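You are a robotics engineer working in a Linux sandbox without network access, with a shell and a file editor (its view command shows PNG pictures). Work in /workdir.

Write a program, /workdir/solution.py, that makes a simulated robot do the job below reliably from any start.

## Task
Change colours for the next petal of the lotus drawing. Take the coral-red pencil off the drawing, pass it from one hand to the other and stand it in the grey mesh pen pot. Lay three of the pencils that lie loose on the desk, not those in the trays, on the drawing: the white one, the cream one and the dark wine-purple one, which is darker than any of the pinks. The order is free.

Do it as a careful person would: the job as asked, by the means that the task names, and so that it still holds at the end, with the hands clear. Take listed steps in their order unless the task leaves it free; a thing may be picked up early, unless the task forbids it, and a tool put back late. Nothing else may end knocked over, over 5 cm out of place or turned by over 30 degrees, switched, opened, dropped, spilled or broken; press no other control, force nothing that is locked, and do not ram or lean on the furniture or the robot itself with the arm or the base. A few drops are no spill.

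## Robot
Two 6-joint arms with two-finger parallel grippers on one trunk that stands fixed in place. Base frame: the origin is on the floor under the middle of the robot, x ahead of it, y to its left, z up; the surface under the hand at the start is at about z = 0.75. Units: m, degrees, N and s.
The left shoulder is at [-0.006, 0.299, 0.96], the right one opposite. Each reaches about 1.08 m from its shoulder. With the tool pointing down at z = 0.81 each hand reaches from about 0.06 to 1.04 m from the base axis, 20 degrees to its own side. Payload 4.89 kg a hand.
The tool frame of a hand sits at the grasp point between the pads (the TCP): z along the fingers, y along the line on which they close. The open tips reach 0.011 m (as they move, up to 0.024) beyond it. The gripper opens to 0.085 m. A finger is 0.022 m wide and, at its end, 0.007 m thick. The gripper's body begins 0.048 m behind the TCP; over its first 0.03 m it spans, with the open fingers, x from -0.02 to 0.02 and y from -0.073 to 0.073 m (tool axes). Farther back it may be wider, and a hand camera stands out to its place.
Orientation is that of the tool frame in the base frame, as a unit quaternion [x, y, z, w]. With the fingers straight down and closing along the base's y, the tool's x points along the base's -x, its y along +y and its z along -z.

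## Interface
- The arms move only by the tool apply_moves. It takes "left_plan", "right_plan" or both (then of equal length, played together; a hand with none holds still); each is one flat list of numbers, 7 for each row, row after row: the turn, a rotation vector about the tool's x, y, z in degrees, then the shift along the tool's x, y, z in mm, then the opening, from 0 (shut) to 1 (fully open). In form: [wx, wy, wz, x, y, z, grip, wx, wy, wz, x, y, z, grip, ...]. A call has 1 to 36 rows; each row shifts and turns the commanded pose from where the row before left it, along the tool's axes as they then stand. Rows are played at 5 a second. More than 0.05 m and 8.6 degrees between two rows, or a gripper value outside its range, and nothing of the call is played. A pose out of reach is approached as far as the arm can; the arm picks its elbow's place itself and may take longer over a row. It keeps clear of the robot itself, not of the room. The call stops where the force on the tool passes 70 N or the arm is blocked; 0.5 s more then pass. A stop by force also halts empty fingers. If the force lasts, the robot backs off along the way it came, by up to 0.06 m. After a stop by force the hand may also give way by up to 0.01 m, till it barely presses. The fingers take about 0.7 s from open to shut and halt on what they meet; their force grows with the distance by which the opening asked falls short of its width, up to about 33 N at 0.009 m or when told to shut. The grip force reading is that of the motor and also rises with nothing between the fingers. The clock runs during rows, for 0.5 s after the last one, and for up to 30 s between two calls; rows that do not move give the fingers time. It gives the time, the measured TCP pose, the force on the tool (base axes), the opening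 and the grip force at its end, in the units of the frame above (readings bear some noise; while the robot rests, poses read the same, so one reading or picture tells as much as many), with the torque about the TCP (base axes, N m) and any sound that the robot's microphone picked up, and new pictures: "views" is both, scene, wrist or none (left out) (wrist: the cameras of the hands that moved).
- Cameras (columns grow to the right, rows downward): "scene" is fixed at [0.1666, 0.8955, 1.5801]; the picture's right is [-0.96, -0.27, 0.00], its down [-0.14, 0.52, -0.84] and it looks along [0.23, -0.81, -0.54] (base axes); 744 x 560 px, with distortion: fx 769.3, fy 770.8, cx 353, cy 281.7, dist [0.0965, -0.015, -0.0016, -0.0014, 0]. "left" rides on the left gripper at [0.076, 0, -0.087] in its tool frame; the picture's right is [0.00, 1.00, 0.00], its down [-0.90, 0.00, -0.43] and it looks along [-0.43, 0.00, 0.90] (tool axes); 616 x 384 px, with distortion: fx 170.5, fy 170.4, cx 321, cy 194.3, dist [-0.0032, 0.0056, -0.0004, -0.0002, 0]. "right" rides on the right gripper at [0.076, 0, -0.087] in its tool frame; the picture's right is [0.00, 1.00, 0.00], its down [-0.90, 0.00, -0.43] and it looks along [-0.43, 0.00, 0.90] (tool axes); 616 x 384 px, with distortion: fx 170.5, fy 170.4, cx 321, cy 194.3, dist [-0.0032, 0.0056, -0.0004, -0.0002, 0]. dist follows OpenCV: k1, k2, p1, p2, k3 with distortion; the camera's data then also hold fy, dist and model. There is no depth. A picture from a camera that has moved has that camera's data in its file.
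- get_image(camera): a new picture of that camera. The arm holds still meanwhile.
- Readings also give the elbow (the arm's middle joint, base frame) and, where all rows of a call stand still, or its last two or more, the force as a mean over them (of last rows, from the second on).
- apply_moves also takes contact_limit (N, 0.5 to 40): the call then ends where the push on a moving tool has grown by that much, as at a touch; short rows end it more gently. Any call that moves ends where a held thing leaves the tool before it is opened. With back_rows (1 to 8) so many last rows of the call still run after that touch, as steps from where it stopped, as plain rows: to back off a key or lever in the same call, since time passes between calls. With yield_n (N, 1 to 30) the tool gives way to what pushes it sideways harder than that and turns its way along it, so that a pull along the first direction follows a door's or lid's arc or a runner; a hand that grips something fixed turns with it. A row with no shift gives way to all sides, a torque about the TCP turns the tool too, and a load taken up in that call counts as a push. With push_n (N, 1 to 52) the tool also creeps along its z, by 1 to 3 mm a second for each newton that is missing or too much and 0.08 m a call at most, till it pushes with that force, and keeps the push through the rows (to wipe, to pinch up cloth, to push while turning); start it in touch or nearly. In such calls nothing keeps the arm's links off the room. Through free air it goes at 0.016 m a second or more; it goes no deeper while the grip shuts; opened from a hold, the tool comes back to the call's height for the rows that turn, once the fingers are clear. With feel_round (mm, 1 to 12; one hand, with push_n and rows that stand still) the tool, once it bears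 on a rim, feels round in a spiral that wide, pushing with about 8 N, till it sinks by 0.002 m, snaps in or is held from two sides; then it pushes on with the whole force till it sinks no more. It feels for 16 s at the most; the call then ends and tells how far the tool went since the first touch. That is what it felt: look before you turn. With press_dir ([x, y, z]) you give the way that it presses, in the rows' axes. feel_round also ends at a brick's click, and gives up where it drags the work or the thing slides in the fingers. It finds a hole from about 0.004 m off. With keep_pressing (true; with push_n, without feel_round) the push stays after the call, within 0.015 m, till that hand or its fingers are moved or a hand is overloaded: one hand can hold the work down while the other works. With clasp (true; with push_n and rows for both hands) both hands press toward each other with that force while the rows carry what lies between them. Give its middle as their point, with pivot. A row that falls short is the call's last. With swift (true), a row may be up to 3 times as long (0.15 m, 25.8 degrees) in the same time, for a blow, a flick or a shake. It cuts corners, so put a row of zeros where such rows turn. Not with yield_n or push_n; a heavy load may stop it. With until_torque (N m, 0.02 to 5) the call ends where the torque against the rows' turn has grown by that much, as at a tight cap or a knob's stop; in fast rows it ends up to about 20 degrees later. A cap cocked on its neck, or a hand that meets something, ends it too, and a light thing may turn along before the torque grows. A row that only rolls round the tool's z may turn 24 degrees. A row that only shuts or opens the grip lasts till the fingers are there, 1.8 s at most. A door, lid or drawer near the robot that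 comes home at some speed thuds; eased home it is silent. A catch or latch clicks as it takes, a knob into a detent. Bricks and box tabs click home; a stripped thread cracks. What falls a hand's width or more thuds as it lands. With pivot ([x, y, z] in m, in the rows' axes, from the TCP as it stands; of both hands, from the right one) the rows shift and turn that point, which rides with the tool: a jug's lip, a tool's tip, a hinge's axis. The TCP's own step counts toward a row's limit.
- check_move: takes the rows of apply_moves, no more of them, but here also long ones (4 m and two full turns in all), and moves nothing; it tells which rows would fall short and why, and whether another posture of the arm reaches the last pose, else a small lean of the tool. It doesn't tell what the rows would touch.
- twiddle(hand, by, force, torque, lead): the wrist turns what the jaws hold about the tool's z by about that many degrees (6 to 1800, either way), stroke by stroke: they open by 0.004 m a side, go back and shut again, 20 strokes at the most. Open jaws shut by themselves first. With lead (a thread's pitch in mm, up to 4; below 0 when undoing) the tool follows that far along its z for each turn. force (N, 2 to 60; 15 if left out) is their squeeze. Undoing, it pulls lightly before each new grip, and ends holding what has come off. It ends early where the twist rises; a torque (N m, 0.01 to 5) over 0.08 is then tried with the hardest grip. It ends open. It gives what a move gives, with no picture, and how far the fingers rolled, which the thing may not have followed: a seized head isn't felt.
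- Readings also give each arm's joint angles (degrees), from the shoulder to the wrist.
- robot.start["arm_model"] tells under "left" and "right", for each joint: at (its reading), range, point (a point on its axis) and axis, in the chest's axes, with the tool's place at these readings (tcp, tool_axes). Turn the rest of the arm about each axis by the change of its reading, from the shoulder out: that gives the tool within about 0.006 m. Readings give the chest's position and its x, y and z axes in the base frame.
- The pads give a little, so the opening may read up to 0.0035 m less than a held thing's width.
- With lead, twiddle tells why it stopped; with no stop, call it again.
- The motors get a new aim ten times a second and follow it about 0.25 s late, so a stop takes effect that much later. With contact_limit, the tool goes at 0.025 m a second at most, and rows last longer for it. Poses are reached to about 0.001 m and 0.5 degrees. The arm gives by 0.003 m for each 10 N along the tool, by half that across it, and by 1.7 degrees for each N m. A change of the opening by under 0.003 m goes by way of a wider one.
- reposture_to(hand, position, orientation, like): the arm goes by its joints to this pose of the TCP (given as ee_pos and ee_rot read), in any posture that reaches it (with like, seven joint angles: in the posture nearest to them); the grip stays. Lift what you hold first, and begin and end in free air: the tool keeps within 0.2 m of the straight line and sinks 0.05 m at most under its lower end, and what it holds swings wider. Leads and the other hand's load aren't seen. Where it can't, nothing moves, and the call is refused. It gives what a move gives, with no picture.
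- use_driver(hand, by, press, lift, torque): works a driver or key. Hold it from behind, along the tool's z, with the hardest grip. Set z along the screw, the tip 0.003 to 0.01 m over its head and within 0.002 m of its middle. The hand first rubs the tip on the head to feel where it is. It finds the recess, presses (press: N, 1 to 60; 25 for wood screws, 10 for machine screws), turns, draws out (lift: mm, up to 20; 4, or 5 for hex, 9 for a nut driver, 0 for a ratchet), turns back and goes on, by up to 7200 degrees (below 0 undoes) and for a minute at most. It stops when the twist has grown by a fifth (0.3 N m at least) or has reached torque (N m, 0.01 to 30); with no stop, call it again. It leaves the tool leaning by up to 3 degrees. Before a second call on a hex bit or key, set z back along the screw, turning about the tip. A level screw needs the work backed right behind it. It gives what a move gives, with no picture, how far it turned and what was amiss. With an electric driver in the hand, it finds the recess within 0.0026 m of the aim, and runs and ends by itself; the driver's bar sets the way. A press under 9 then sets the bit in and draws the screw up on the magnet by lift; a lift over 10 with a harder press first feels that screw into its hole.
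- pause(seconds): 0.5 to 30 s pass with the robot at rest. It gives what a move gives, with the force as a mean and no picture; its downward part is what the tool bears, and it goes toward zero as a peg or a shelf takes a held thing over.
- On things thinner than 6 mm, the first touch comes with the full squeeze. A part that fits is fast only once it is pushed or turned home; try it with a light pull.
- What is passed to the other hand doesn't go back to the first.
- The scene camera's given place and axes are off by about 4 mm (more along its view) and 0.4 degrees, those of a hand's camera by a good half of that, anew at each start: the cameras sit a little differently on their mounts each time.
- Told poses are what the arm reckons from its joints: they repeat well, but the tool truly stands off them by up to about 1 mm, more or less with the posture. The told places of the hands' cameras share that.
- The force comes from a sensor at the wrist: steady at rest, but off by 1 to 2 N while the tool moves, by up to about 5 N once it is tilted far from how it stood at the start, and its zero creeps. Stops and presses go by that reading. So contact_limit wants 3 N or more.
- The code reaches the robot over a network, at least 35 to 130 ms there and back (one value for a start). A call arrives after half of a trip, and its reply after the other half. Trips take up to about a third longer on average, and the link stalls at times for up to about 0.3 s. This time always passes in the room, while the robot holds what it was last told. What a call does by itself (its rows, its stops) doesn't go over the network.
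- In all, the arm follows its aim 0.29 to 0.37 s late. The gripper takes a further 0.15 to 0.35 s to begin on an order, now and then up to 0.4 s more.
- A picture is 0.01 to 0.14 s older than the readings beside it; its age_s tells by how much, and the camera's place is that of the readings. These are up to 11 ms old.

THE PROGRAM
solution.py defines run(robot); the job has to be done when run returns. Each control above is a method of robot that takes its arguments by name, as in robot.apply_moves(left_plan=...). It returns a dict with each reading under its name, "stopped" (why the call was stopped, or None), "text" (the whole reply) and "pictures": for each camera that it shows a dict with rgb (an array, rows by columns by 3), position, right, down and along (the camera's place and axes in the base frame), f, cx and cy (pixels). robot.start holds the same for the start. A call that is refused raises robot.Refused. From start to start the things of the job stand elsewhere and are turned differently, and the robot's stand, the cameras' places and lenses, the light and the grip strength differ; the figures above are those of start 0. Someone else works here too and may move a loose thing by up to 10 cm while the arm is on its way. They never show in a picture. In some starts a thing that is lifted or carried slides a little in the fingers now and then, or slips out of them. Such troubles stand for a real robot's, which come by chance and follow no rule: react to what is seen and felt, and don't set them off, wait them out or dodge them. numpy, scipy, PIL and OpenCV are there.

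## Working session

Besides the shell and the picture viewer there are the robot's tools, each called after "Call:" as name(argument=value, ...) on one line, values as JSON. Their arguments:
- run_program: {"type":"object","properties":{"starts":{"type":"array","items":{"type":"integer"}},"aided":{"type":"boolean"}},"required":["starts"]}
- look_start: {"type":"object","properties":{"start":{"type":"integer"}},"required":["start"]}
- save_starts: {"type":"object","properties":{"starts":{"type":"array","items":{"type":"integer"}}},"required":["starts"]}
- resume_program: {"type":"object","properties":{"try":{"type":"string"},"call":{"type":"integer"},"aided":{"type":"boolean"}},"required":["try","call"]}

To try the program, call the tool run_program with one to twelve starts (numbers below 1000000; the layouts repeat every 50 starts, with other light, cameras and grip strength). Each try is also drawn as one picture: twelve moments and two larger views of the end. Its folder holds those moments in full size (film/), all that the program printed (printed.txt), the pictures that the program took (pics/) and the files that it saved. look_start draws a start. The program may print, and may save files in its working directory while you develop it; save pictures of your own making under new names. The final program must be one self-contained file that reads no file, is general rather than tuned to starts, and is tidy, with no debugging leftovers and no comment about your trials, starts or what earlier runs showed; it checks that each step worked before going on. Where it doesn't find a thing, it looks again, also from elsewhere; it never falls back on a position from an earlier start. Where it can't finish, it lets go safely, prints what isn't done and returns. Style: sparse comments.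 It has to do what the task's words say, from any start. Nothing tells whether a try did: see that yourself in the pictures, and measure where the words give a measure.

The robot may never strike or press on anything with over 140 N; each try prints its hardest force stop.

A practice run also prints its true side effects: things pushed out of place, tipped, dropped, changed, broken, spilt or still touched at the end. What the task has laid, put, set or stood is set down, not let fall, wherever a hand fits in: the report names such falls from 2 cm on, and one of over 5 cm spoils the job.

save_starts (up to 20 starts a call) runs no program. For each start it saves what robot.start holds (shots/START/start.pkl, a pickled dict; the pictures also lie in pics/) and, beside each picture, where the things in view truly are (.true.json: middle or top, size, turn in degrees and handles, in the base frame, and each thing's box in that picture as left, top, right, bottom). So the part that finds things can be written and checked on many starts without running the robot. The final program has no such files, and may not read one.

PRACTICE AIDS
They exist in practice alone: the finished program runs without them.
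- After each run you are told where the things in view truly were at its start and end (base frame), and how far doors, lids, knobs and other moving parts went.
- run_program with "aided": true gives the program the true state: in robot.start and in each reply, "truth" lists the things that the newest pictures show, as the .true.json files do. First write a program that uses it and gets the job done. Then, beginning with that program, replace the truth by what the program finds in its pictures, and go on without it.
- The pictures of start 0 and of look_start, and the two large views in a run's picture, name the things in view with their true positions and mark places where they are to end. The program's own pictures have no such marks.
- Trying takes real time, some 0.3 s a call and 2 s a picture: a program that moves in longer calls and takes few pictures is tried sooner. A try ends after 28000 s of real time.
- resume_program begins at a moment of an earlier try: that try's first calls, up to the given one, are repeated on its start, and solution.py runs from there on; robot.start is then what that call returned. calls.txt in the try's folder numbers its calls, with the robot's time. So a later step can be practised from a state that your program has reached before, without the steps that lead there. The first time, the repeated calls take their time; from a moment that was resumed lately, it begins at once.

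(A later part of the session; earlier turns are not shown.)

View /workdir/tmp/m.png

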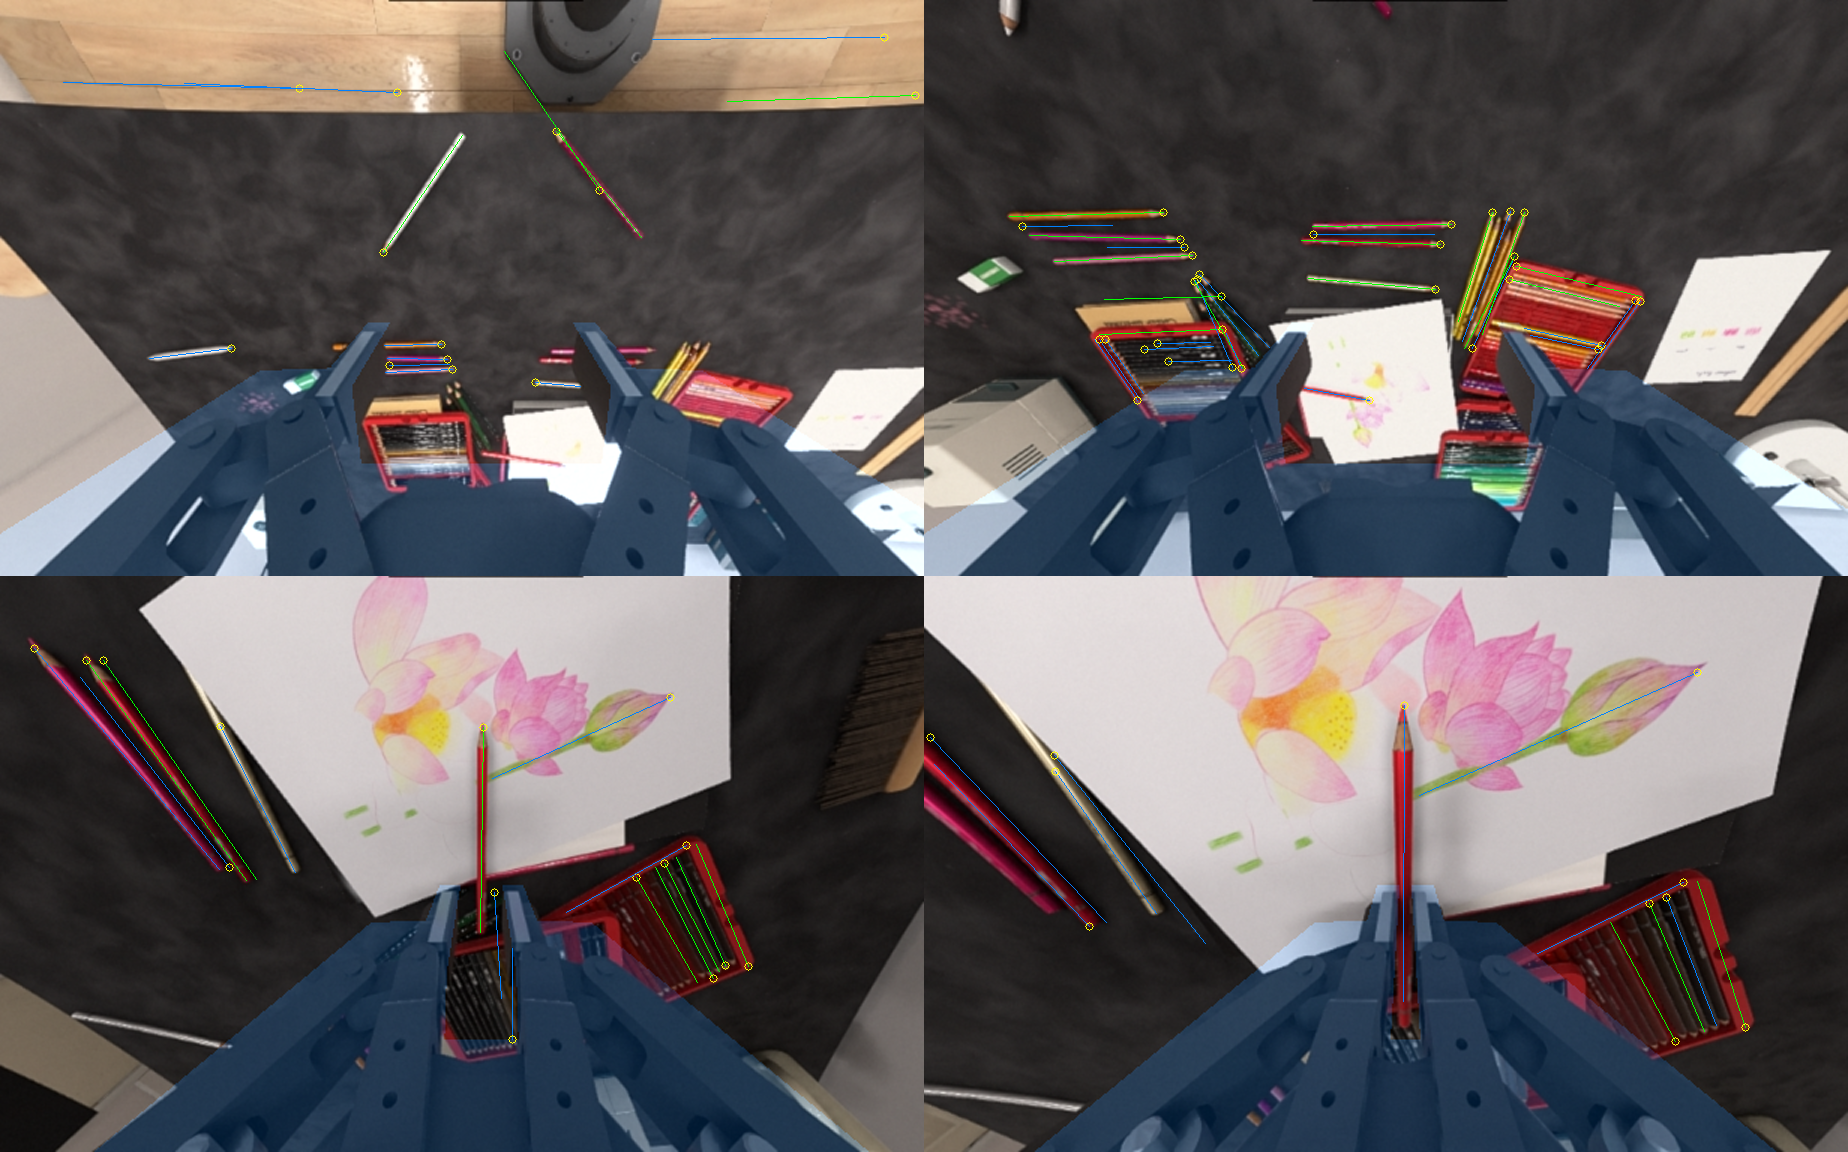

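```bash
cd /workdir && ls -la . src tmp runs && cat src/a_head.py src/c_arm.py src/z_aided.py
```

```text
.:
total 44
drwxr-xr-x  8 agent agent  4096 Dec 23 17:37 .
drwxr-xr-x 22 root  root   4096 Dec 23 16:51 ..
drwxr-xr-x  2 agent agent  4096 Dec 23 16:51 pics
drwxr-xr-x 17 agent agent  4096 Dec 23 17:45 runs
drwxr-xr-x 37 agent agent  4096 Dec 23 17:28 shots
-rw-r--r--  1 agent agent 11277 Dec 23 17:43 solution.py
drwxr-xr-x  2 agent agent  4096 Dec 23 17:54 src
drwxr-xr-x  3 agent agent  4096 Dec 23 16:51 start0
drwxr-xr-x  2 agent agent  4096 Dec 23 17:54 tmp

runs:
total 68
drwxr-xr-x 17 agent agent 4096 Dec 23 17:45 .
drwxr-xr-x  8 agent agent 4096 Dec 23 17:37 ..
drwxr-xr-x  4 agent agent 4096 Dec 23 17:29 003_start0
drwxr-xr-x  4 agent agent 4096 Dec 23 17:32 004_start0
drwxr-xr-x  4 agent agent 4096 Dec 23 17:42 005_start2
drwxr-xr-x  4 agent agent 4096 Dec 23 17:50 006_start1
drwxr-xr-x  4 agent agent 4096 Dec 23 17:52 006_start11
drwxr-xr-x  4 agent agent 4096 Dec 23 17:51 006_start12
drwxr-xr-x  4 agent agent 4096 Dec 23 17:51 006_start16
drwxr-xr-x  4 agent agent 4096 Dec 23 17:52 006_start17
drwxr-xr-x  4 agent agent 4096 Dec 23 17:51 006_start21
drwxr-xr-x  4 agent agent 4096 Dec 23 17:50 006_start24
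drwxr-xr-x  4 agent agent 4096 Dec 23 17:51 006_start3
drwxr-xr-x  4 agent agent 4096 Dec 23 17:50 006_start4
drwxr-xr-x  4 agent agent 4096 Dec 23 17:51 006_start5
drwxr-xr-x  4 agent agent 4096 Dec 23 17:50 006_start7
drwxr-xr-x  4 agent agent 4096 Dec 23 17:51 006_start9

src:
total 40
drwxr-xr-x 2 agent agent 4096 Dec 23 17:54 .
drwxr-xr-x 8 agent agent 4096 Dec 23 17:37 ..
-rw-r--r-- 1 agent agent 1093 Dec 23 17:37 a_head.py
-rw-r--r-- 1 agent agent 8673 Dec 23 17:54 b_see.py
-rw-r--r-- 1 agent agent 5444 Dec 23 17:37 c_arm.py
-rw-r--r-- 1 agent agent 4740 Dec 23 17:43 z_aided.py

tmp:
total 6888
drwxr-xr-x 2 agent agent    4096 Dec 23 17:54 .
drwxr-xr-x 8 agent agent    4096 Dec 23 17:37 ..
-rw-r--r-- 1 agent agent     691 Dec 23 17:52 data.py
-rw-r--r-- 1 agent agent    1377 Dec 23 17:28 dist.py
-rw-r--r-- 1 agent agent 2385155 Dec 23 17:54 m.png
-rw-r--r-- 1 agent agent 4640119 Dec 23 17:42 m2.png
-rw-r--r-- 1 agent agent     584 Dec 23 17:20 mont.py
-rw-r--r-- 1 agent agent    1434 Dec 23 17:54 t1.py
"""Swap the pencils on the lotus drawing: coral one into the pot, three others onto the sheet."""
from dataclasses import dataclass

import cv2
import numpy as np
from scipy import ndimage
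from scipy.spatial.transform import Rotation

UP = np.array([0.0, 0.0, 1.0])
DESK = 0.75
LENGTH, RADIUS = 0.172, 0.0038
POT_RADIUS, POT_FLOOR, POT_RIM = 0.04, DESK + 0.006, DESK + 0.098
SHEET = (0.305, 0.231)
TIPS = 0.0244          # how far the nearly shut finger ends reach beyond the TCP
FULL = 0.085


def unit(v):
    return np.asarray(v, float) / np.linalg.norm(v)


def level(angle):
    return np.array([np.cos(angle), np.sin(angle), 0.0])


def heading(v):
    return np.arctan2(v[1], v[0])


def at(xy, z):
    return np.array([xy[0], xy[1], z])


def axes(x, z):
    """Tool orientation with the given z, and x as near to the given one as can be."""
    z = unit(z)
    x = unit(x - np.dot(x, z) * z)
    return np.column_stack([x, np.cross(z, x), z])


def downward(angle):
    """Fingers straight down, the hand camera looking out along this heading."""
    return axes(-level(angle), -UP)


# ---------------------------------------------------------------- arms

class Arm:
    """Closed-form kinematics of one arm in its elbow-up posture."""
    UPPER, FORE, OFFSET, LINK, HAND = 0.425, 0.392, 0.134, 0.1, 0.242

    def __init__(self, side, start):
        model = start["arm_model"][side]
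        self.mirror = np.array([1.0, -1.0 if side == "left" else 1.0, 1.0])
        self.base = np.add(start["chest position"], model["point"][0])
        self.limits = np.radians(np.delete(model["range"], 2, 0))

    def solve(self, p, R):
        """Joint angles, the wrist's pitch, and the places of elbow and wrist joints."""
        x, z = self.mirror * R[:, 0], self.mirror * R[:, 2]
        w = self.mirror * (p - self.base) - self.HAND * z
        pan = heading(w) - np.arcsin(min(1.0, self.OFFSET / np.hypot(w[0], w[1])))
        out, side = level(pan), level(pan + np.pi / 2)
        link = unit(np.cross(z, side))
        w1 = w - self.LINK * link - self.OFFSET * side
        bend = (w1 @ w1 - self.UPPER ** 2 - self.FORE ** 2) / (2 * self.UPPER * self.FORE)
        elbow = np.arccos(np.clip(bend, -1, 1))
        lift = np.arctan2(w1 @ out, w1[2]) - np.arctan2(
            self.FORE * np.sin(elbow), self.UPPER + self.FORE * np.cos(elbow))
        pitch = np.arctan2(-link[2], link @ out)
        roll = np.arctan2(np.cross(-link, x) @ z, -link @ x)
        q = np.array([pan, lift, elbow, lift + elbow - pitch, np.arccos(z @ side), roll])
        middle = self.UPPER * (np.sin(lift) * out + np.cos(lift) * UP)
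        joints = np.array([middle, w1, w1 + self.OFFSET * side, w])
        return q, pitch, self.base + self.mirror * joints

    def slack(self, p, R):
        """Degrees left to the nearest joint limit or awkward posture."""
        q, _, joints = self.solve(p, R)
        if np.linalg.norm((joints[3] - self.base)[:2]) < self.OFFSET + 0.09:
            return -1.0
        room = min((q - self.limits[:, 0]).min(), (self.limits[:, 1] - q).min(),
                   min(q[4], np.pi - q[4]) - np.radians(15))
        return np.degrees(room)

    def blend(self, a, b, shares):
        """Orientations between two poses, turning the way the joints allow."""
        ends = []
        for p, R in (a, b):
            q, pitch, _ = self.solve(p, R)
            ends.append(np.array([q[0], pitch, q[4], q[5]]))
        for share in shares:
            pan, pitch, yaw, roll = ends[0] + share * (ends[1] - ends[0])
            side = level(pan + np.pi / 2)
            link = np.cos(pitch) * level(pan) - np.sin(pitch) * UP
            z = np.cos(yaw) * side + np.sin(yaw) * np.cross(side, link)
            x = -np.cos(roll) * link - np.sin(roll) * np.cross(z, link)
            yield axes(self.mirror * x, self.mirror * z)

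    def path(self, poses, step=0.04, turn=8.0):
        """Poses in steps that fit one row each, along straight legs."""
        out = [poses[0]]
        for a, b in zip(poses, poses[1:]):
            probe = Rotation.from_matrix(list(self.blend(a, b, np.linspace(0, 1, 9))))
            swing = 8 * np.degrees((probe[:-1].inv() * probe[1:]).magnitude().max())
            n = max(1, int(np.ceil(max(np.linalg.norm(b[0] - a[0]) / step, swing / turn))))
            shares = np.arange(1, n + 1) / n
            out += [(a[0] + s * (b[0] - a[0]), R) for s, R in zip(shares, self.blend(a, b, shares))]
        return out


class Hand:
    def __init__(self, rig, side):
        self.rig, self.side = rig, side
        self.arm = Arm(side, rig.state)
        self.opening = 1.0

    @property
    def pose(self):
        state = self.rig.state
        return (np.array(state[self.side + "_ee_pos"]),
                Rotation.from_quat(state[self.side + "_ee_rot"]).as_matrix())

    @property
    def width(self):
        return self.rig.state[self.side + "_grip_width"]

    def play(self, rows, **options):
        """Plays rows; returns why they were stopped, if they were."""
        for first in range(0, len(rows), 36):
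            plan = [float(v) for row in rows[first:first + 36] for v in row]
            self.rig.state = self.rig.robot.apply_moves(**{self.side + "_plan": plan}, **options)
            if self.rig.state["stopped"]:
                print("   STOP", self.side, self.rig.state["clock"], self.rig.state["stopped"][:110], self.pose[0], self.width)  # DBG
                return self.rig.state["stopped"]
        return None

    def rows(self, poses, step=0.04):
        path = self.arm.path([self.pose] + list(poses), step)
        return [[*Rotation.from_matrix(A.T @ B).as_rotvec(degrees=True), *(A.T @ (b - a) * 1000), self.opening]
                for (a, A), (b, B) in zip(path, path[1:])]

    def go(self, *poses, step=0.04, **options):
        return self.play(self.rows(poses, step), **options)

    def shift(self, by, step=0.02, **options):
        n = max(1, int(np.ceil(np.linalg.norm(by) / step)))
        return self.play([[0, 0, 0, *(self.pose[1].T @ by * 1000 / n), self.opening]] * n, **options)

    def grip(self, width, rows=1):
        """Moves the fingers to this width, spread over so many rows."""
        steps = np.linspace(max(self.opening, self.width / FULL if width else 0), width / FULL, rows + 1)[1:]
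        self.opening = width / FULL
        return self.play([[0] * 6 + [min(1.0, g)] for g in steps] + [[0] * 6 + [self.opening]] * 2)

    def look(self):
        return self.rig.robot.get_image(camera=self.side)["pictures"][self.side]


class Rig:
    def __init__(self, robot):
        self.robot, self.state = robot, robot.start
        self.left, self.right = Hand(self, "left"), Hand(self, "right")
        self.truth = {t['name']: t for t in robot.start['truth']}
    def snap(self, hand, tag):
        r = self.robot.get_image(camera=hand if isinstance(hand, str) else hand.side)
        for t in r.get('truth', []): self.truth[t['name']] = t
        print('PIC', tag, [(t['name'], t['centre'], t.get('yaw'), t.get('tilt')) for t in r.get('truth', []) if t['name'].split()[0] in ('neon','white','cream','mulberry','pen')])

def pick(g, name, z):
    h = g.right
    for zz in (0.09, 0.045):
        t = g.truth[name]; c = np.array(t['centre']); yaw = np.radians(t['yaw'])
        if not name.startswith('neon'):
            yaw = max((yaw, yaw+np.pi), key=lambda a: np.cos(a - heading(c - h.arm.base)))
        R = downward(yaw); h.opening = 0.022/FULL
        if zz > 0.06:
            h.go((at(h.pose[0], max(0.93, h.pose[0][2]) if z < 0.76 else h.pose[0][2]), h.pose[1]), (at(c - 0.03*level(yaw)*(z<0.76), z+TIPS+zz+0.03*(z<0.76)), R))
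        else:
            h.go((at(c, z+TIPS+zz), R))
        g.snap(h, 'hover')
    c = np.array(g.truth[name]['centre'])
    h.go((at(c, z+TIPS+0.012), R))
    h.shift(-0.02*UP, step=0.002, contact_limit=3)
    print('touch', h.pose[0])
    h.shift(0.0012*UP)
    h.grip(0)
    print('grip', h.width, g.state['right_gripper_force'], h.pose[0], g.state['right_contact_force'])
    h.go((at(h.pose[0], 0.772+TIPS+0.025), h.pose[1]), step=0.015)
    print('lifted', h.width, g.state['right_gripper_force'])
    g.snap(h, 'lifted')

def run(robot):
    g = Rig(robot); L, Rr = g.left, g.right
    for h in (L, Rr): print(np.degrees(h.arm.solve(*h.pose)[0]).round(1), g.state[h.side+'_joint angles'])
    L.go((np.array([0.50, 0.33, 1.0]), downward(0))); g.snap(L, 'survey')
    L.go((np.array([0.42, 0.48, 1.08]), downward(0)))
    for p in ([0.50, -0.30, 1.0], [0.52, 0.0, 1.0], [0.70, -0.08, 0.98], [0.76, -0.25, 0.98]):
        Rr.go((np.array(p), downward(0))); g.snap(Rr, 'survey')
    pick(g, 'neon coral pencil', 0.772)
    c = np.array([0.50, -0.15, 0.86]); hdir = level(np.pi/2)
    d = unit(hdir + UP); RR = axes(d, hdir - UP); RL = axes(-level(0), -d)
    Rr.go((at([0.58, -0.2], Rr.pose[0][2]), Rr.pose[1]), (c - 0.021*RR[:, 2], RR), step=0.03)
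    print('right at', Rr.pose[0], Rr.width, g.state['right_joint angles'])
    L.opening = 0.04/FULL
    pl = c + d*(LENGTH/2 - 0.016)
    L.go((pl + d*0.10, RL))
    print('left at', L.pose[0], pl + d*0.10, g.state['left_joint angles'])
    g.snap(L, 'offer'); g.snap(Rr, 'offer')
    L.go((pl + d*0.05, RL)); g.snap(L, 'offer2')
    L.go((pl, RL), step=0.005, contact_limit=4)
    print('left at', L.pose[0], pl, g.state['left_joint angles'])
    g.snap(L, 'offer3'); g.snap(Rr, 'offer3'); g.snap('scene', 'offer3')
    L.grip(0)
    print('both', L.width, Rr.width, g.state['left_contact_force'], g.state['right_contact_force'])
    Rr.grip(0.03)
    Rr.shift(-0.06*RR[:, 2])
    print('left has', L.width)
    g.snap(L, 'has')
    Rr.go((np.array([0.5, -0.3, 1.0]), downward(0)))
    pot = np.array(g.truth['pen pot']['centre'])
    lean = np.radians(22); side = level(np.pi/2); up = np.cos(lean)*UP + np.sin(lean)*side
    R = axes(-level(0), -up); foot = at(pot, POT_FLOOR) - 0.018*side
    L.go((at(L.pose[0], 1.03), L.pose[1]), (foot + up*(0.156+0.12), R), step=0.03)
    g.snap(L, 'pot'); g.snap(Rr, 'pot')
    pot = np.array(g.truth['pen pot']['centre']); foot = at(pot, POT_FLOOR) - 0.018*side
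    L.go((foot + up*(0.156+0.12), R), (foot + up*(0.156+0.03), R), step=0.015)
    L.shift(-0.045*up, step=0.003, contact_limit=3)
    print('stood', (L.pose[0]-foot)@up, L.width)
    g.snap(L, 'in')
    L.grip(0.07, rows=8)
    L.shift(0.06*up); g.snap(L, 'released')
    L.go((np.array([0.42, 0.48, 1.08]), downward(0))); g.snap(L, 'parked')
    for name, off in (('white pencil', -0.045), ('mulberry pencil', -0.005), ('cream pencil', 0.035)):
        if name not in g.truth: continue
        pick(g, name, DESK)
        k = np.array(g.truth['lotus drawing']['own_corners']); u = unit(k[3]-k[0]); v = np.cross(UP, u)
        spot = k.mean(0) - 0.045*u + off*v
        R = downward(heading(u)); z = Rr.pose[0][2]
        Rr.go((at(spot - 0.15*u, z), R), (at(spot, z), R), step=0.03)
        print('over', Rr.pose[0], at(spot, z), Rr.width, g.state['right_joint angles'])
        g.snap(Rr, 'over')
        Rr.shift(-0.018*UP); Rr.shift(-0.015*UP, step=0.002, contact_limit=3)
        print('laid', Rr.pose[0], Rr.width)
        Rr.grip(0.022)
        Rr.shift(0.06*UP); g.snap(Rr, 'laid')
        Rr.go((np.array([0.7, -0.2, 0.95]), downward(0)))
    g.snap(Rr, 'end')
```

```bash
cd /workdir && cat src/b_see.py tmp/data.py tmp/t1.py tmp/mont.py
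```

```text
# ---------------------------------------------------------------- pictures

class View:
    """A picture with its camera; a hand camera's own gripper is masked out."""

    def __init__(self, picture, pose=None, width=0.0):
        self.rgb = picture["rgb"].astype(np.float32)
        self.origin = np.asarray(picture["position"], float)
        self.axes = np.array([picture[k] for k in ("right", "down", "along")], float)
        self.lens = [picture["f"], picture.get("fy", picture["f"]), picture["cx"], picture["cy"]]
        self.dist = picture.get("dist", np.zeros(5))
        self.free = np.ones(self.rgb.shape[:2], np.uint8)
        if pose is not None:
            self.mask_gripper(pose, width / 2)
        self.desk = self.desk_colour()

    def mask_gripper(self, pose, half):
        end = TIPS + 0.002 - 0.013 * (2 * half / FULL) ** 2.5
        parts = [[(0.012, half, end), (0.012, half + 0.01, end), (0.012, half + 0.012, end - 0.04),
                  (0.012, half, end - 0.04), (0.012, half, -0.06), (0.012, half + 0.012, -0.06)],
                 [(0.016, half + 0.002, end - 0.034), (0.016, half + 0.03, end - 0.036),
                  (0.016, 0.045 + half, -0.07), (0.02, 0.08, -0.09), (0.02, 0.004, -0.09)],
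                 [(0.02, -0.03, -0.054), (0.02, 0.03, -0.054), (0.04, 0.04, -0.1), (0.04, -0.04, -0.1)]]
        for part in parts:
            for side in (1, -1):
                u, v, _ = self.pixels(pose[0] + np.multiply(part, [1, side, 1]) @ pose[1].T)
                cv2.fillConvexPoly(self.free, cv2.convexHull(np.int32(np.column_stack([u, v]))), 0)

    def pixels(self, points):
        x, y, z = np.moveaxis((points - self.origin) @ self.axes.T, -1, 0)
        ahead = z > 0.01
        x, y = np.clip([x, y] / np.maximum(z, 0.01), -3, 3)
        k1, k2, p1, p2, k3 = self.dist
        r2 = x * x + y * y
        radial = 1 + r2 * (k1 + r2 * (k2 + r2 * k3))
        fx, fy, cx, cy = self.lens
        u = cx + fx * (x * radial + 2 * p1 * x * y + p2 * (r2 + 2 * x * x))
        v = cy + fy * (y * radial + 2 * p2 * x * y + p1 * (r2 + 2 * y * y))
        return u, v, ahead & (radial > 0.7) & (r2 < 6)

    def sample(self, points):
        """Colours at a grid of 3D points, and which of them are in sight."""
        u, v, ahead = self.pixels(points)
        u, v = np.float32(u), np.float32(v)
        rgb = cv2.remap(self.rgb, u, v, cv2.INTER_LINEAR, borderMode=cv2.BORDER_REPLICATE)
        return rgb, ahead & (cv2.remap(self.free, u, v, cv2.INTER_NEAREST) > 0)

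    def patch(self, middle, along, across, s, t):
        return self.sample(middle + s[:, None, None] * along + t[None, :, None] * across)

    def desk_colour(self):
        """The bare desk's colour: the reference for brightness and colour cast."""
        rgb, seen = self.patch(at((0.65, 0), DESK), level(0), level(np.pi / 2), span(0.4, 0.01), span(0.6, 0.01))
        rgb = rgb[seen]
        grey = rgb[(np.ptp(rgb, axis=1) < 0.25 * rgb.max(1) + 3) & (rgb.max(1) < 150)]
        if len(grey) < 20:
            return np.full(3, 60.0, np.float32)
        return np.median(grey.mean(1)) * grey.mean(0) / grey.mean()


def span(half, step):
    n = int(round(half / step))
    return np.arange(-n, n + 1) * step


def ridge(rgb, gap):
    """How far each pixel's colour stands out from both of its sides along axis 1."""
    a, b = rgb - np.roll(rgb, gap, 1), rgb - np.roll(rgb, -gap, 1)
    dot = lambda p, q: np.einsum("ijk,ijk->ij", p, q)
    return np.sqrt(np.clip(np.minimum(np.minimum(dot(a, a), dot(b, b)), dot(a, b)), 0, None))


def best_run(gain):
    """First and last index of the stretch with the largest sum."""
    total = np.concatenate([[0], np.cumsum(gain)])
    last = np.argmax(total - np.minimum.accumulate(total))
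    return int(np.argmin(total[:last + 1])), int(max(last - 1, 0))


@dataclass
class Pencil:
    middle: np.ndarray
    axis: np.ndarray       # from the blunt end to the point
    length: float
    width: float
    colour: np.ndarray     # as a multiple of the desk's
    score: float
    whole: bool            # both ends in sight
    range: float

    def ends(self):
        return self.middle + np.outer([-0.5, 0.5], self.axis) * LENGTH

    def distance(self, points):
        offset = (np.asarray(points) - self.middle)[..., :2]
        along = np.clip(offset @ self.axis[:2], -LENGTH / 2, LENGTH / 2)
        return np.linalg.norm(offset - along[..., None] * self.axis[:2], axis=-1)

    def same(self, other, tolerance=0.01):
        return (abs(self.axis @ other.axis) > 0.98 and self.distance(other.middle) < tolerance
                and np.linalg.norm(self.middle - other.middle) < 0.04)


def fit_pencil(view, middle, axis, normal=UP):
    """Refines a rough line in a plane into a measured pencil."""
    s, t = span(0.135, 0.0015), span(0.02, 0.0005)
    centre = len(t) // 2
    for reach in (9, 4, 2, 0):
        across = np.cross(normal, axis)
        rgb, seen = view.patch(middle, axis, across, s, t)
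        contrast = ridge(cv2.blur(rgb, (5, 1)), 15) / view.desk.mean()
        soft = np.where(seen, contrast / (contrast + 0.5), 0).astype(np.float32)
        if reach:
            soft = cv2.GaussianBlur(soft, (0, 0), 4, sigmaY=0.1)
            inner = np.flatnonzero(np.abs(s) < 0.075)
            shifts = np.linspace(-reach, reach, 13)
            first, last = (g.reshape(-1, 1) for g in np.meshgrid(shifts, shifts))
            columns = centre + first + (last - first) * np.linspace(0, 1, len(inner))
            values = ndimage.map_coordinates(soft, [np.broadcast_to(inner, columns.shape), columns], order=1)
            k = np.argmax(values.mean(1))
            middle = middle + across * (first[k] + last[k]) * 0.00025
            axis = unit(axis * 0.15 + across * (last[k] - first[k]) * 0.0005)
            continue
    line = contrast[:, centre - 1:centre + 2].mean(1) * seen[:, centre]
    typical = np.median(line[np.abs(s) < 0.06])
    a, b = best_run(np.minimum(line, 0.7 * typical) - 0.35 * typical)
    if typical < 0.15 or b - a < 40:
        return None
    body = rgb[a + 12:b - 11]
    section = np.median(body, axis=0)
    stand = np.linalg.norm(section - (section[centre - 16] + section[centre + 16]) / 2, axis=1)
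    width = 0.0005 * np.sum(stand[centre - 15:centre + 16] > 0.5 * stand[centre - 4:centre + 5].max())
    colour = section[centre - 4:centre + 5].mean(0)
    core = rgb[:, centre - 1:centre + 2].mean(1)
    odd = np.linalg.norm(core / np.linalg.norm(core, axis=1, keepdims=True).clip(1) - unit(colour), axis=1)
    point = 1 if odd[b - 10:b - 1].mean() > odd[a + 2:a + 11].mean() else -1
    whole = a > 3 and b < len(s) - 4 and seen[a - 3:b + 4, centre].all()
    middle = middle + axis * (s[a] + s[b]) / 2
    return Pencil(middle, point * axis, s[b] - s[a], width, colour / view.desk, soft[a:b + 1, centre].mean(),
                  bool(whole), np.linalg.norm(middle - view.origin))


def find_pencils(view, middle, half, step=0.002):
    """Everything pencil-like that lies level at the height of middle, within half = (dx, dy) of it."""
    s, t = span(half[0], step), span(half[1], step)
    rgb, seen = view.patch(middle, level(0), level(np.pi / 2), s, t)
    rgb = cv2.GaussianBlur(rgb, (0, 0), 0.001 / step) / view.desk.mean()
    size = int(np.hypot(len(s), len(t))) + 2
    best, angle = np.zeros(seen.shape, np.float32), np.zeros(seen.shape)
    for degrees in range(0, 180, 4):
        turn = cv2.getRotationMatrix2D((len(t) // 2, len(s) // 2), -degrees, 1)
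        turn[:, 2] += (size // 2 - len(t) // 2, size // 2 - len(s) // 2)
        turned = cv2.blur(cv2.warpAffine(rgb, turn, (size, size), borderMode=cv2.BORDER_REPLICATE), (1, 5))
        contrast = ridge(turned, int(round(0.0078 / step))) * cv2.warpAffine(np.uint8(seen), turn, (size, size))
        score = cv2.blur(np.sqrt(contrast / (contrast + 0.5)), (1, int(0.15 / step))) ** 2
        score = cv2.warpAffine(score, turn, (len(t), len(s)), flags=cv2.WARP_INVERSE_MAP | cv2.INTER_LINEAR)
        angle[score > best] = np.radians(degrees)
        best = np.maximum(best, score)
    peaks = np.argwhere((best == ndimage.maximum_filter(best, 5)) & (best > 0.3))
    tried, found = [], []
    for i, j in sorted(peaks, key=lambda p: -best[p[0], p[1]]):
        spot, axis = middle + (s[i], t[j], 0), level(angle[i, j])
        if any(abs(axis @ d) > 0.98 and abs((spot - c) @ d) < 0.07 and abs(np.cross(d, spot - c)[2]) < 0.005
               for c, d in tried):
            continue
        tried.append((spot, axis))
        pencil = fit_pencil(view, spot, axis)
        if pencil and not any(pencil.same(p, 0.004) for p in found):
            found.append(pencil)
    return found

import glob,json,ast,cv2,numpy as np,os
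def load(png):
    j=json.load(open(png[:-4]+'.json'))
    p={k:(np.array(v) if isinstance(v,list) else v) for k,v in j.items()}
    p['rgb']=cv2.imread(png)[:,:,::-1].copy(); p['file']=png
    return p
def aided(run):
    fs=[f for f in sorted(glob.glob(run+'/pics/*.png')) if not os.path.basename(f).startswith('000')]
    L=[l for l in open(run+'/printed.txt') if l.startswith('PIC')]
    assert len(fs)==len(L),(run,len(fs),len(L))
    out=[]
    for f,l in zip(fs,L):
        _,tag,rest=l.split(' ',2)
        out.append((f,tag,{t[0].split()[0]:t[1:] for t in ast.literal_eval(rest)}))
    return out
RUNS=sorted(glob.glob('runs/00[56]_start*'))
import sys,time; sys.path.insert(0,'tmp')
from data import *
exec(open('src/a_head.py').read()+open('src/b_see.py').read())
CAM=np.array([[0,1,0],[-0.9027,0,-0.4303],[-0.4303,0,0.9027]])
def view(f,w):
    p=load(f)
    if 'scene' in f: return View(p)
    A=np.array([p['right'],p['down'],p['along']]); R=A.T@CAM
    return View(p,(p['position']-R@[0.076,0,-0.087],R),w)
def draw(v,P,scale=2):
    im=cv2.resize((v.rgb[:,:,::-1]+(v.free[...,None]==0)*np.array([50,25,0])).clip(0,255).astype(np.uint8),None,fx=scale,fy=scale,interpolation=cv2.INTER_CUBIC)
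    for p in P:
        u,w,_=v.pixels(p.middle+np.outer([-.5,.5],p.axis)*p.length)
        q=((np.column_stack([u,w])+0.5)*scale).astype(int)
        ok=0.15<p.length<0.185
        cv2.line(im,q[0],q[1],(0,255,0) if ok else (255,128,0),1); cv2.circle(im,q[1],4,(0,255,255),1)
    return im
if __name__=='__main__':
    A=aided('runs/006_start17'); ims=[]
    for k,w in ((1,.085),(3,.085),(5,.022),(7,.0076)):
        f,tag,T=A[k]; v=view(f,w); t=time.time()
        P=find_pencils(v,at(v.origin+[0.05,0,0],0.754 if k<5 else .776),(0.3,0.5)); print(time.time()-t,v.desk,len(P))
        if k==1:
            for p in P: print(p.middle.round(3),round(np.degrees(heading(p.axis))),round(p.length,3),round(p.width,4),p.colour.round(2),round(float(p.score),2),p.whole)
        ims.append(draw(v,P,1.5))
    cv2.imwrite('tmp/m.png',np.vstack([np.hstack(ims[:2]),np.hstack(ims[2:])]))
import sys,cv2,numpy as np
def mont(files,cols,out,scale=1.0):
    ims=[cv2.imread(f) for f in files]
    h=max(i.shape[0] for i in ims);w=max(i.shape[1] for i in ims)
    rows=(len(ims)+cols-1)//cols
    M=np.zeros((rows*h,cols*w,3),np.uint8)
    for k,i in enumerate(ims):
        M[k//cols*h:k//cols*h+i.shape[0],k%cols*w:k%cols*w+i.shape[1]]=i
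    if scale!=1: M=cv2.resize(M,None,fx=scale,fy=scale,interpolation=cv2.INTER_AREA if scale<1 else cv2.INTER_CUBIC)
    cv2.imwrite(out,M)
if __name__=='__main__':
    mont(sys.argv[4:],int(sys.argv[1]),sys.argv[3],float(sys.argv[2]))
```

```bash
cd /workdir && ls runs/006_start17 runs/006_start17/pics | head -80; cat runs/006_start17/pics/002*.json | head -50; cat shots/17/pics/*scene.true.json | head -c 3000; python3 tmp/t1.py | head -40
```

```text
runs/006_start17:
calls.txt
film
film.png
pics
printed.txt
solution.py

runs/006_start17/pics:
000_left.json
000_left.png
000_right.json
000_right.png
000_scene.json
000_scene.png
002_left.json
002_left.png
006_right.json
006_right.png
008_right.json
008_right.png
010_right.json
010_right.png
013_right.json
013_right.png
016_right.json
016_right.png
018_right.json
018_right.png
025_right.json
025_right.png
029_left.json
029_left.png
030_right.json
030_right.png
032_left.json
032_left.png
035_left.json
035_left.png
036_right.json
036_right.png
037_scene.json
037_scene.png
041_left.json
041_left.png
046_left.json
046_left.png
047_right.json
047_right.png
051_left.json
051_left.png
055_left.json
055_left.png
057_left.json
057_left.png
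059_right.json
059_right.png
062_right.json
062_right.png
069_right.json
069_right.png
072_right.json
072_right.png
078_right.json
078_right.png
081_right.json
081_right.png
084_right.json
084_right.png
091_right.json
091_right.png
094_right.json
094_right.png
100_right.json
100_right.png
104_right.json
104_right.png
106_right.json
106_right.png
113_right.json
{"position": [0.4243, 0.3307, 1.0871], "right": [0.0011, 1.0, -0.0035], "down": [0.9031, 0.0005, 0.4294], "along": [0.4294, -0.0035, -0.9031], "f": 170.5, "cx": 321.0, "cy": 194.3, "fy": 170.4, "dist": [-0.0032, 0.0056, -0.0004, -0.0002, 0], "model": "radial", "age_s": 0.105}{"time_s": 0.0, "things": [{"name": "neon coral pencil", "centre": [0.929, -0.215, 0.776], "size": [0.171, 0.008, 0.008], "yaw": -104.0, "tilt": 0, "foot_top_z": [0.772, 0.78], "box": [97, 371, 130, 435]}, {"name": "pen pot", "centre": [0.462, 0.399, 0.799], "size": [0.08, 0.08, 0.098], "yaw": -65.0, "tilt": 0, "foot_top_z": [0.75, 0.848], "box": [479, 381, 534, 446]}, {"name": "white pencil", "centre": [0.458, -0.374, 0.754], "size": [0.172, 0.008, 0.008], "yaw": 140.0, "tilt": 0, "foot_top_z": [0.75, 0.758], "box": [209, 245, 276, 256]}, {"name": "lotus drawing", "centre": [0.946, -0.122, 0.772], "corners": [[1.116, -0.21, 0.772], [1.076, 0.018, 0.772], [0.776, -0.034, 0.772], [0.816, -0.262, 0.772]], "top_z": 0.772, "own_corners": [[0.776, -0.034, 0.772], [0.816, -0.262, 0.772], [1.116, -0.21, 0.772], [1.076, 0.018, 0.772]], "lies_open": 1.0, "box": [17, 354, 235, 535]}, {"name": "cream pencil", "centre": [0.762, -0.123, 0.754], "size": [0.168, 0.008, 0.008], "yaw": -96.0, "tilt": 0, "foot_top_z": [0.75, 0.758], "box": [190, 353, 237, 403]}, {"name": "mulberry pencil", "centre": [0.446, -0.157, 0.754], "size": [0.173, 0.008, 0.008], "yaw": 47.0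, "tilt": 0, "foot_top_z": [0.75, 0.758], "box": [302, 263, 309, 314]}, {"name": "pumpkin pencil", "centre": [0.767, 0.14, 0.757], "size": [0.173, 0.008, 0.008], "yaw": -104.0, "tilt": 0, "foot_top_z": [0.753, 0.761], "box": [275, 420, 325, 493]}, {"name": "blush pencil", "centre": [0.775, 0.139, 0.757], "size": [0.174, 0.008, 0.008], "yaw": -104.0, "tilt": 0, "foot_top_z": [0.753, 0.761], "box": [271, 422, 322, 496]}, {"name": "peach pencil", "centre": [0.783, 0.136, 0.757], "size": [0.173, 0.008, 0.008], "yaw": -104.0, "tilt": 0, "foot_top_z": [0.753, 0.761], "box": [268, 425, 318, 498]}]}0.6912107467651367 [65.01668  60.403374 59.68738 ] 13
[ 0.455 -0.377  0.754] -39 0.174 0.0075 [3.65 3.82 3.79] 0.91 True
[ 0.444 -0.155  0.754] -133 0.174 0.005 [2.25 0.94 1.46] 0.78 True
[ 0.729 -0.407  0.754] 93 0.114 0.0085 [3.39 2.67 3.  ] 0.87 True
[ 0.691 -0.771  0.754] 98 0.14 0.0105 [3.56 3.68 3.62] 0.88 True
[ 0.704 -0.407  0.754] 89 0.099 0.0085 [2.85 1.04 2.34] 0.83 True
[ 0.381 -0.218  0.754] 43 0.176 0.0105 [1.08 0.73 0.98] 0.53 True
[ 0.676 -0.411  0.754] 92 0.092 0.0075 [3.44 2.64 1.7 ] 0.86 True
[0.36  0.052 0.754] 89 0.184 0.0145 [3.21 2.89 2.28] 0.39 True
[ 0.717 -0.405  0.754] -88 0.1 0.0125 [0.86 0.58 0.68] 0.69 True
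[ 0.312 -0.026  0.754] 88 0.216 0.0085 [3.32 2.98 2.47] 0.29 False
[ 0.761 -0.168  0.754] -96 0.08 0.009 [3.58 3.62 3.42] 0.88 True
[ 0.348 -0.606  0.754] 90 0.23 0.002 [2.81 2.46 1.92] 0.46 False
[ 0.347 -0.498  0.754] 89 0.216 0.004 [2.88 2.55 2.03] 0.35 False
0.8144078254699707 [51.18816  47.44631  46.984608] 34
0.6914637088775635 [35.56474  32.445953 30.411188] 15
0.6473674774169922 [38.738907 35.69655  34.252075] 11
```

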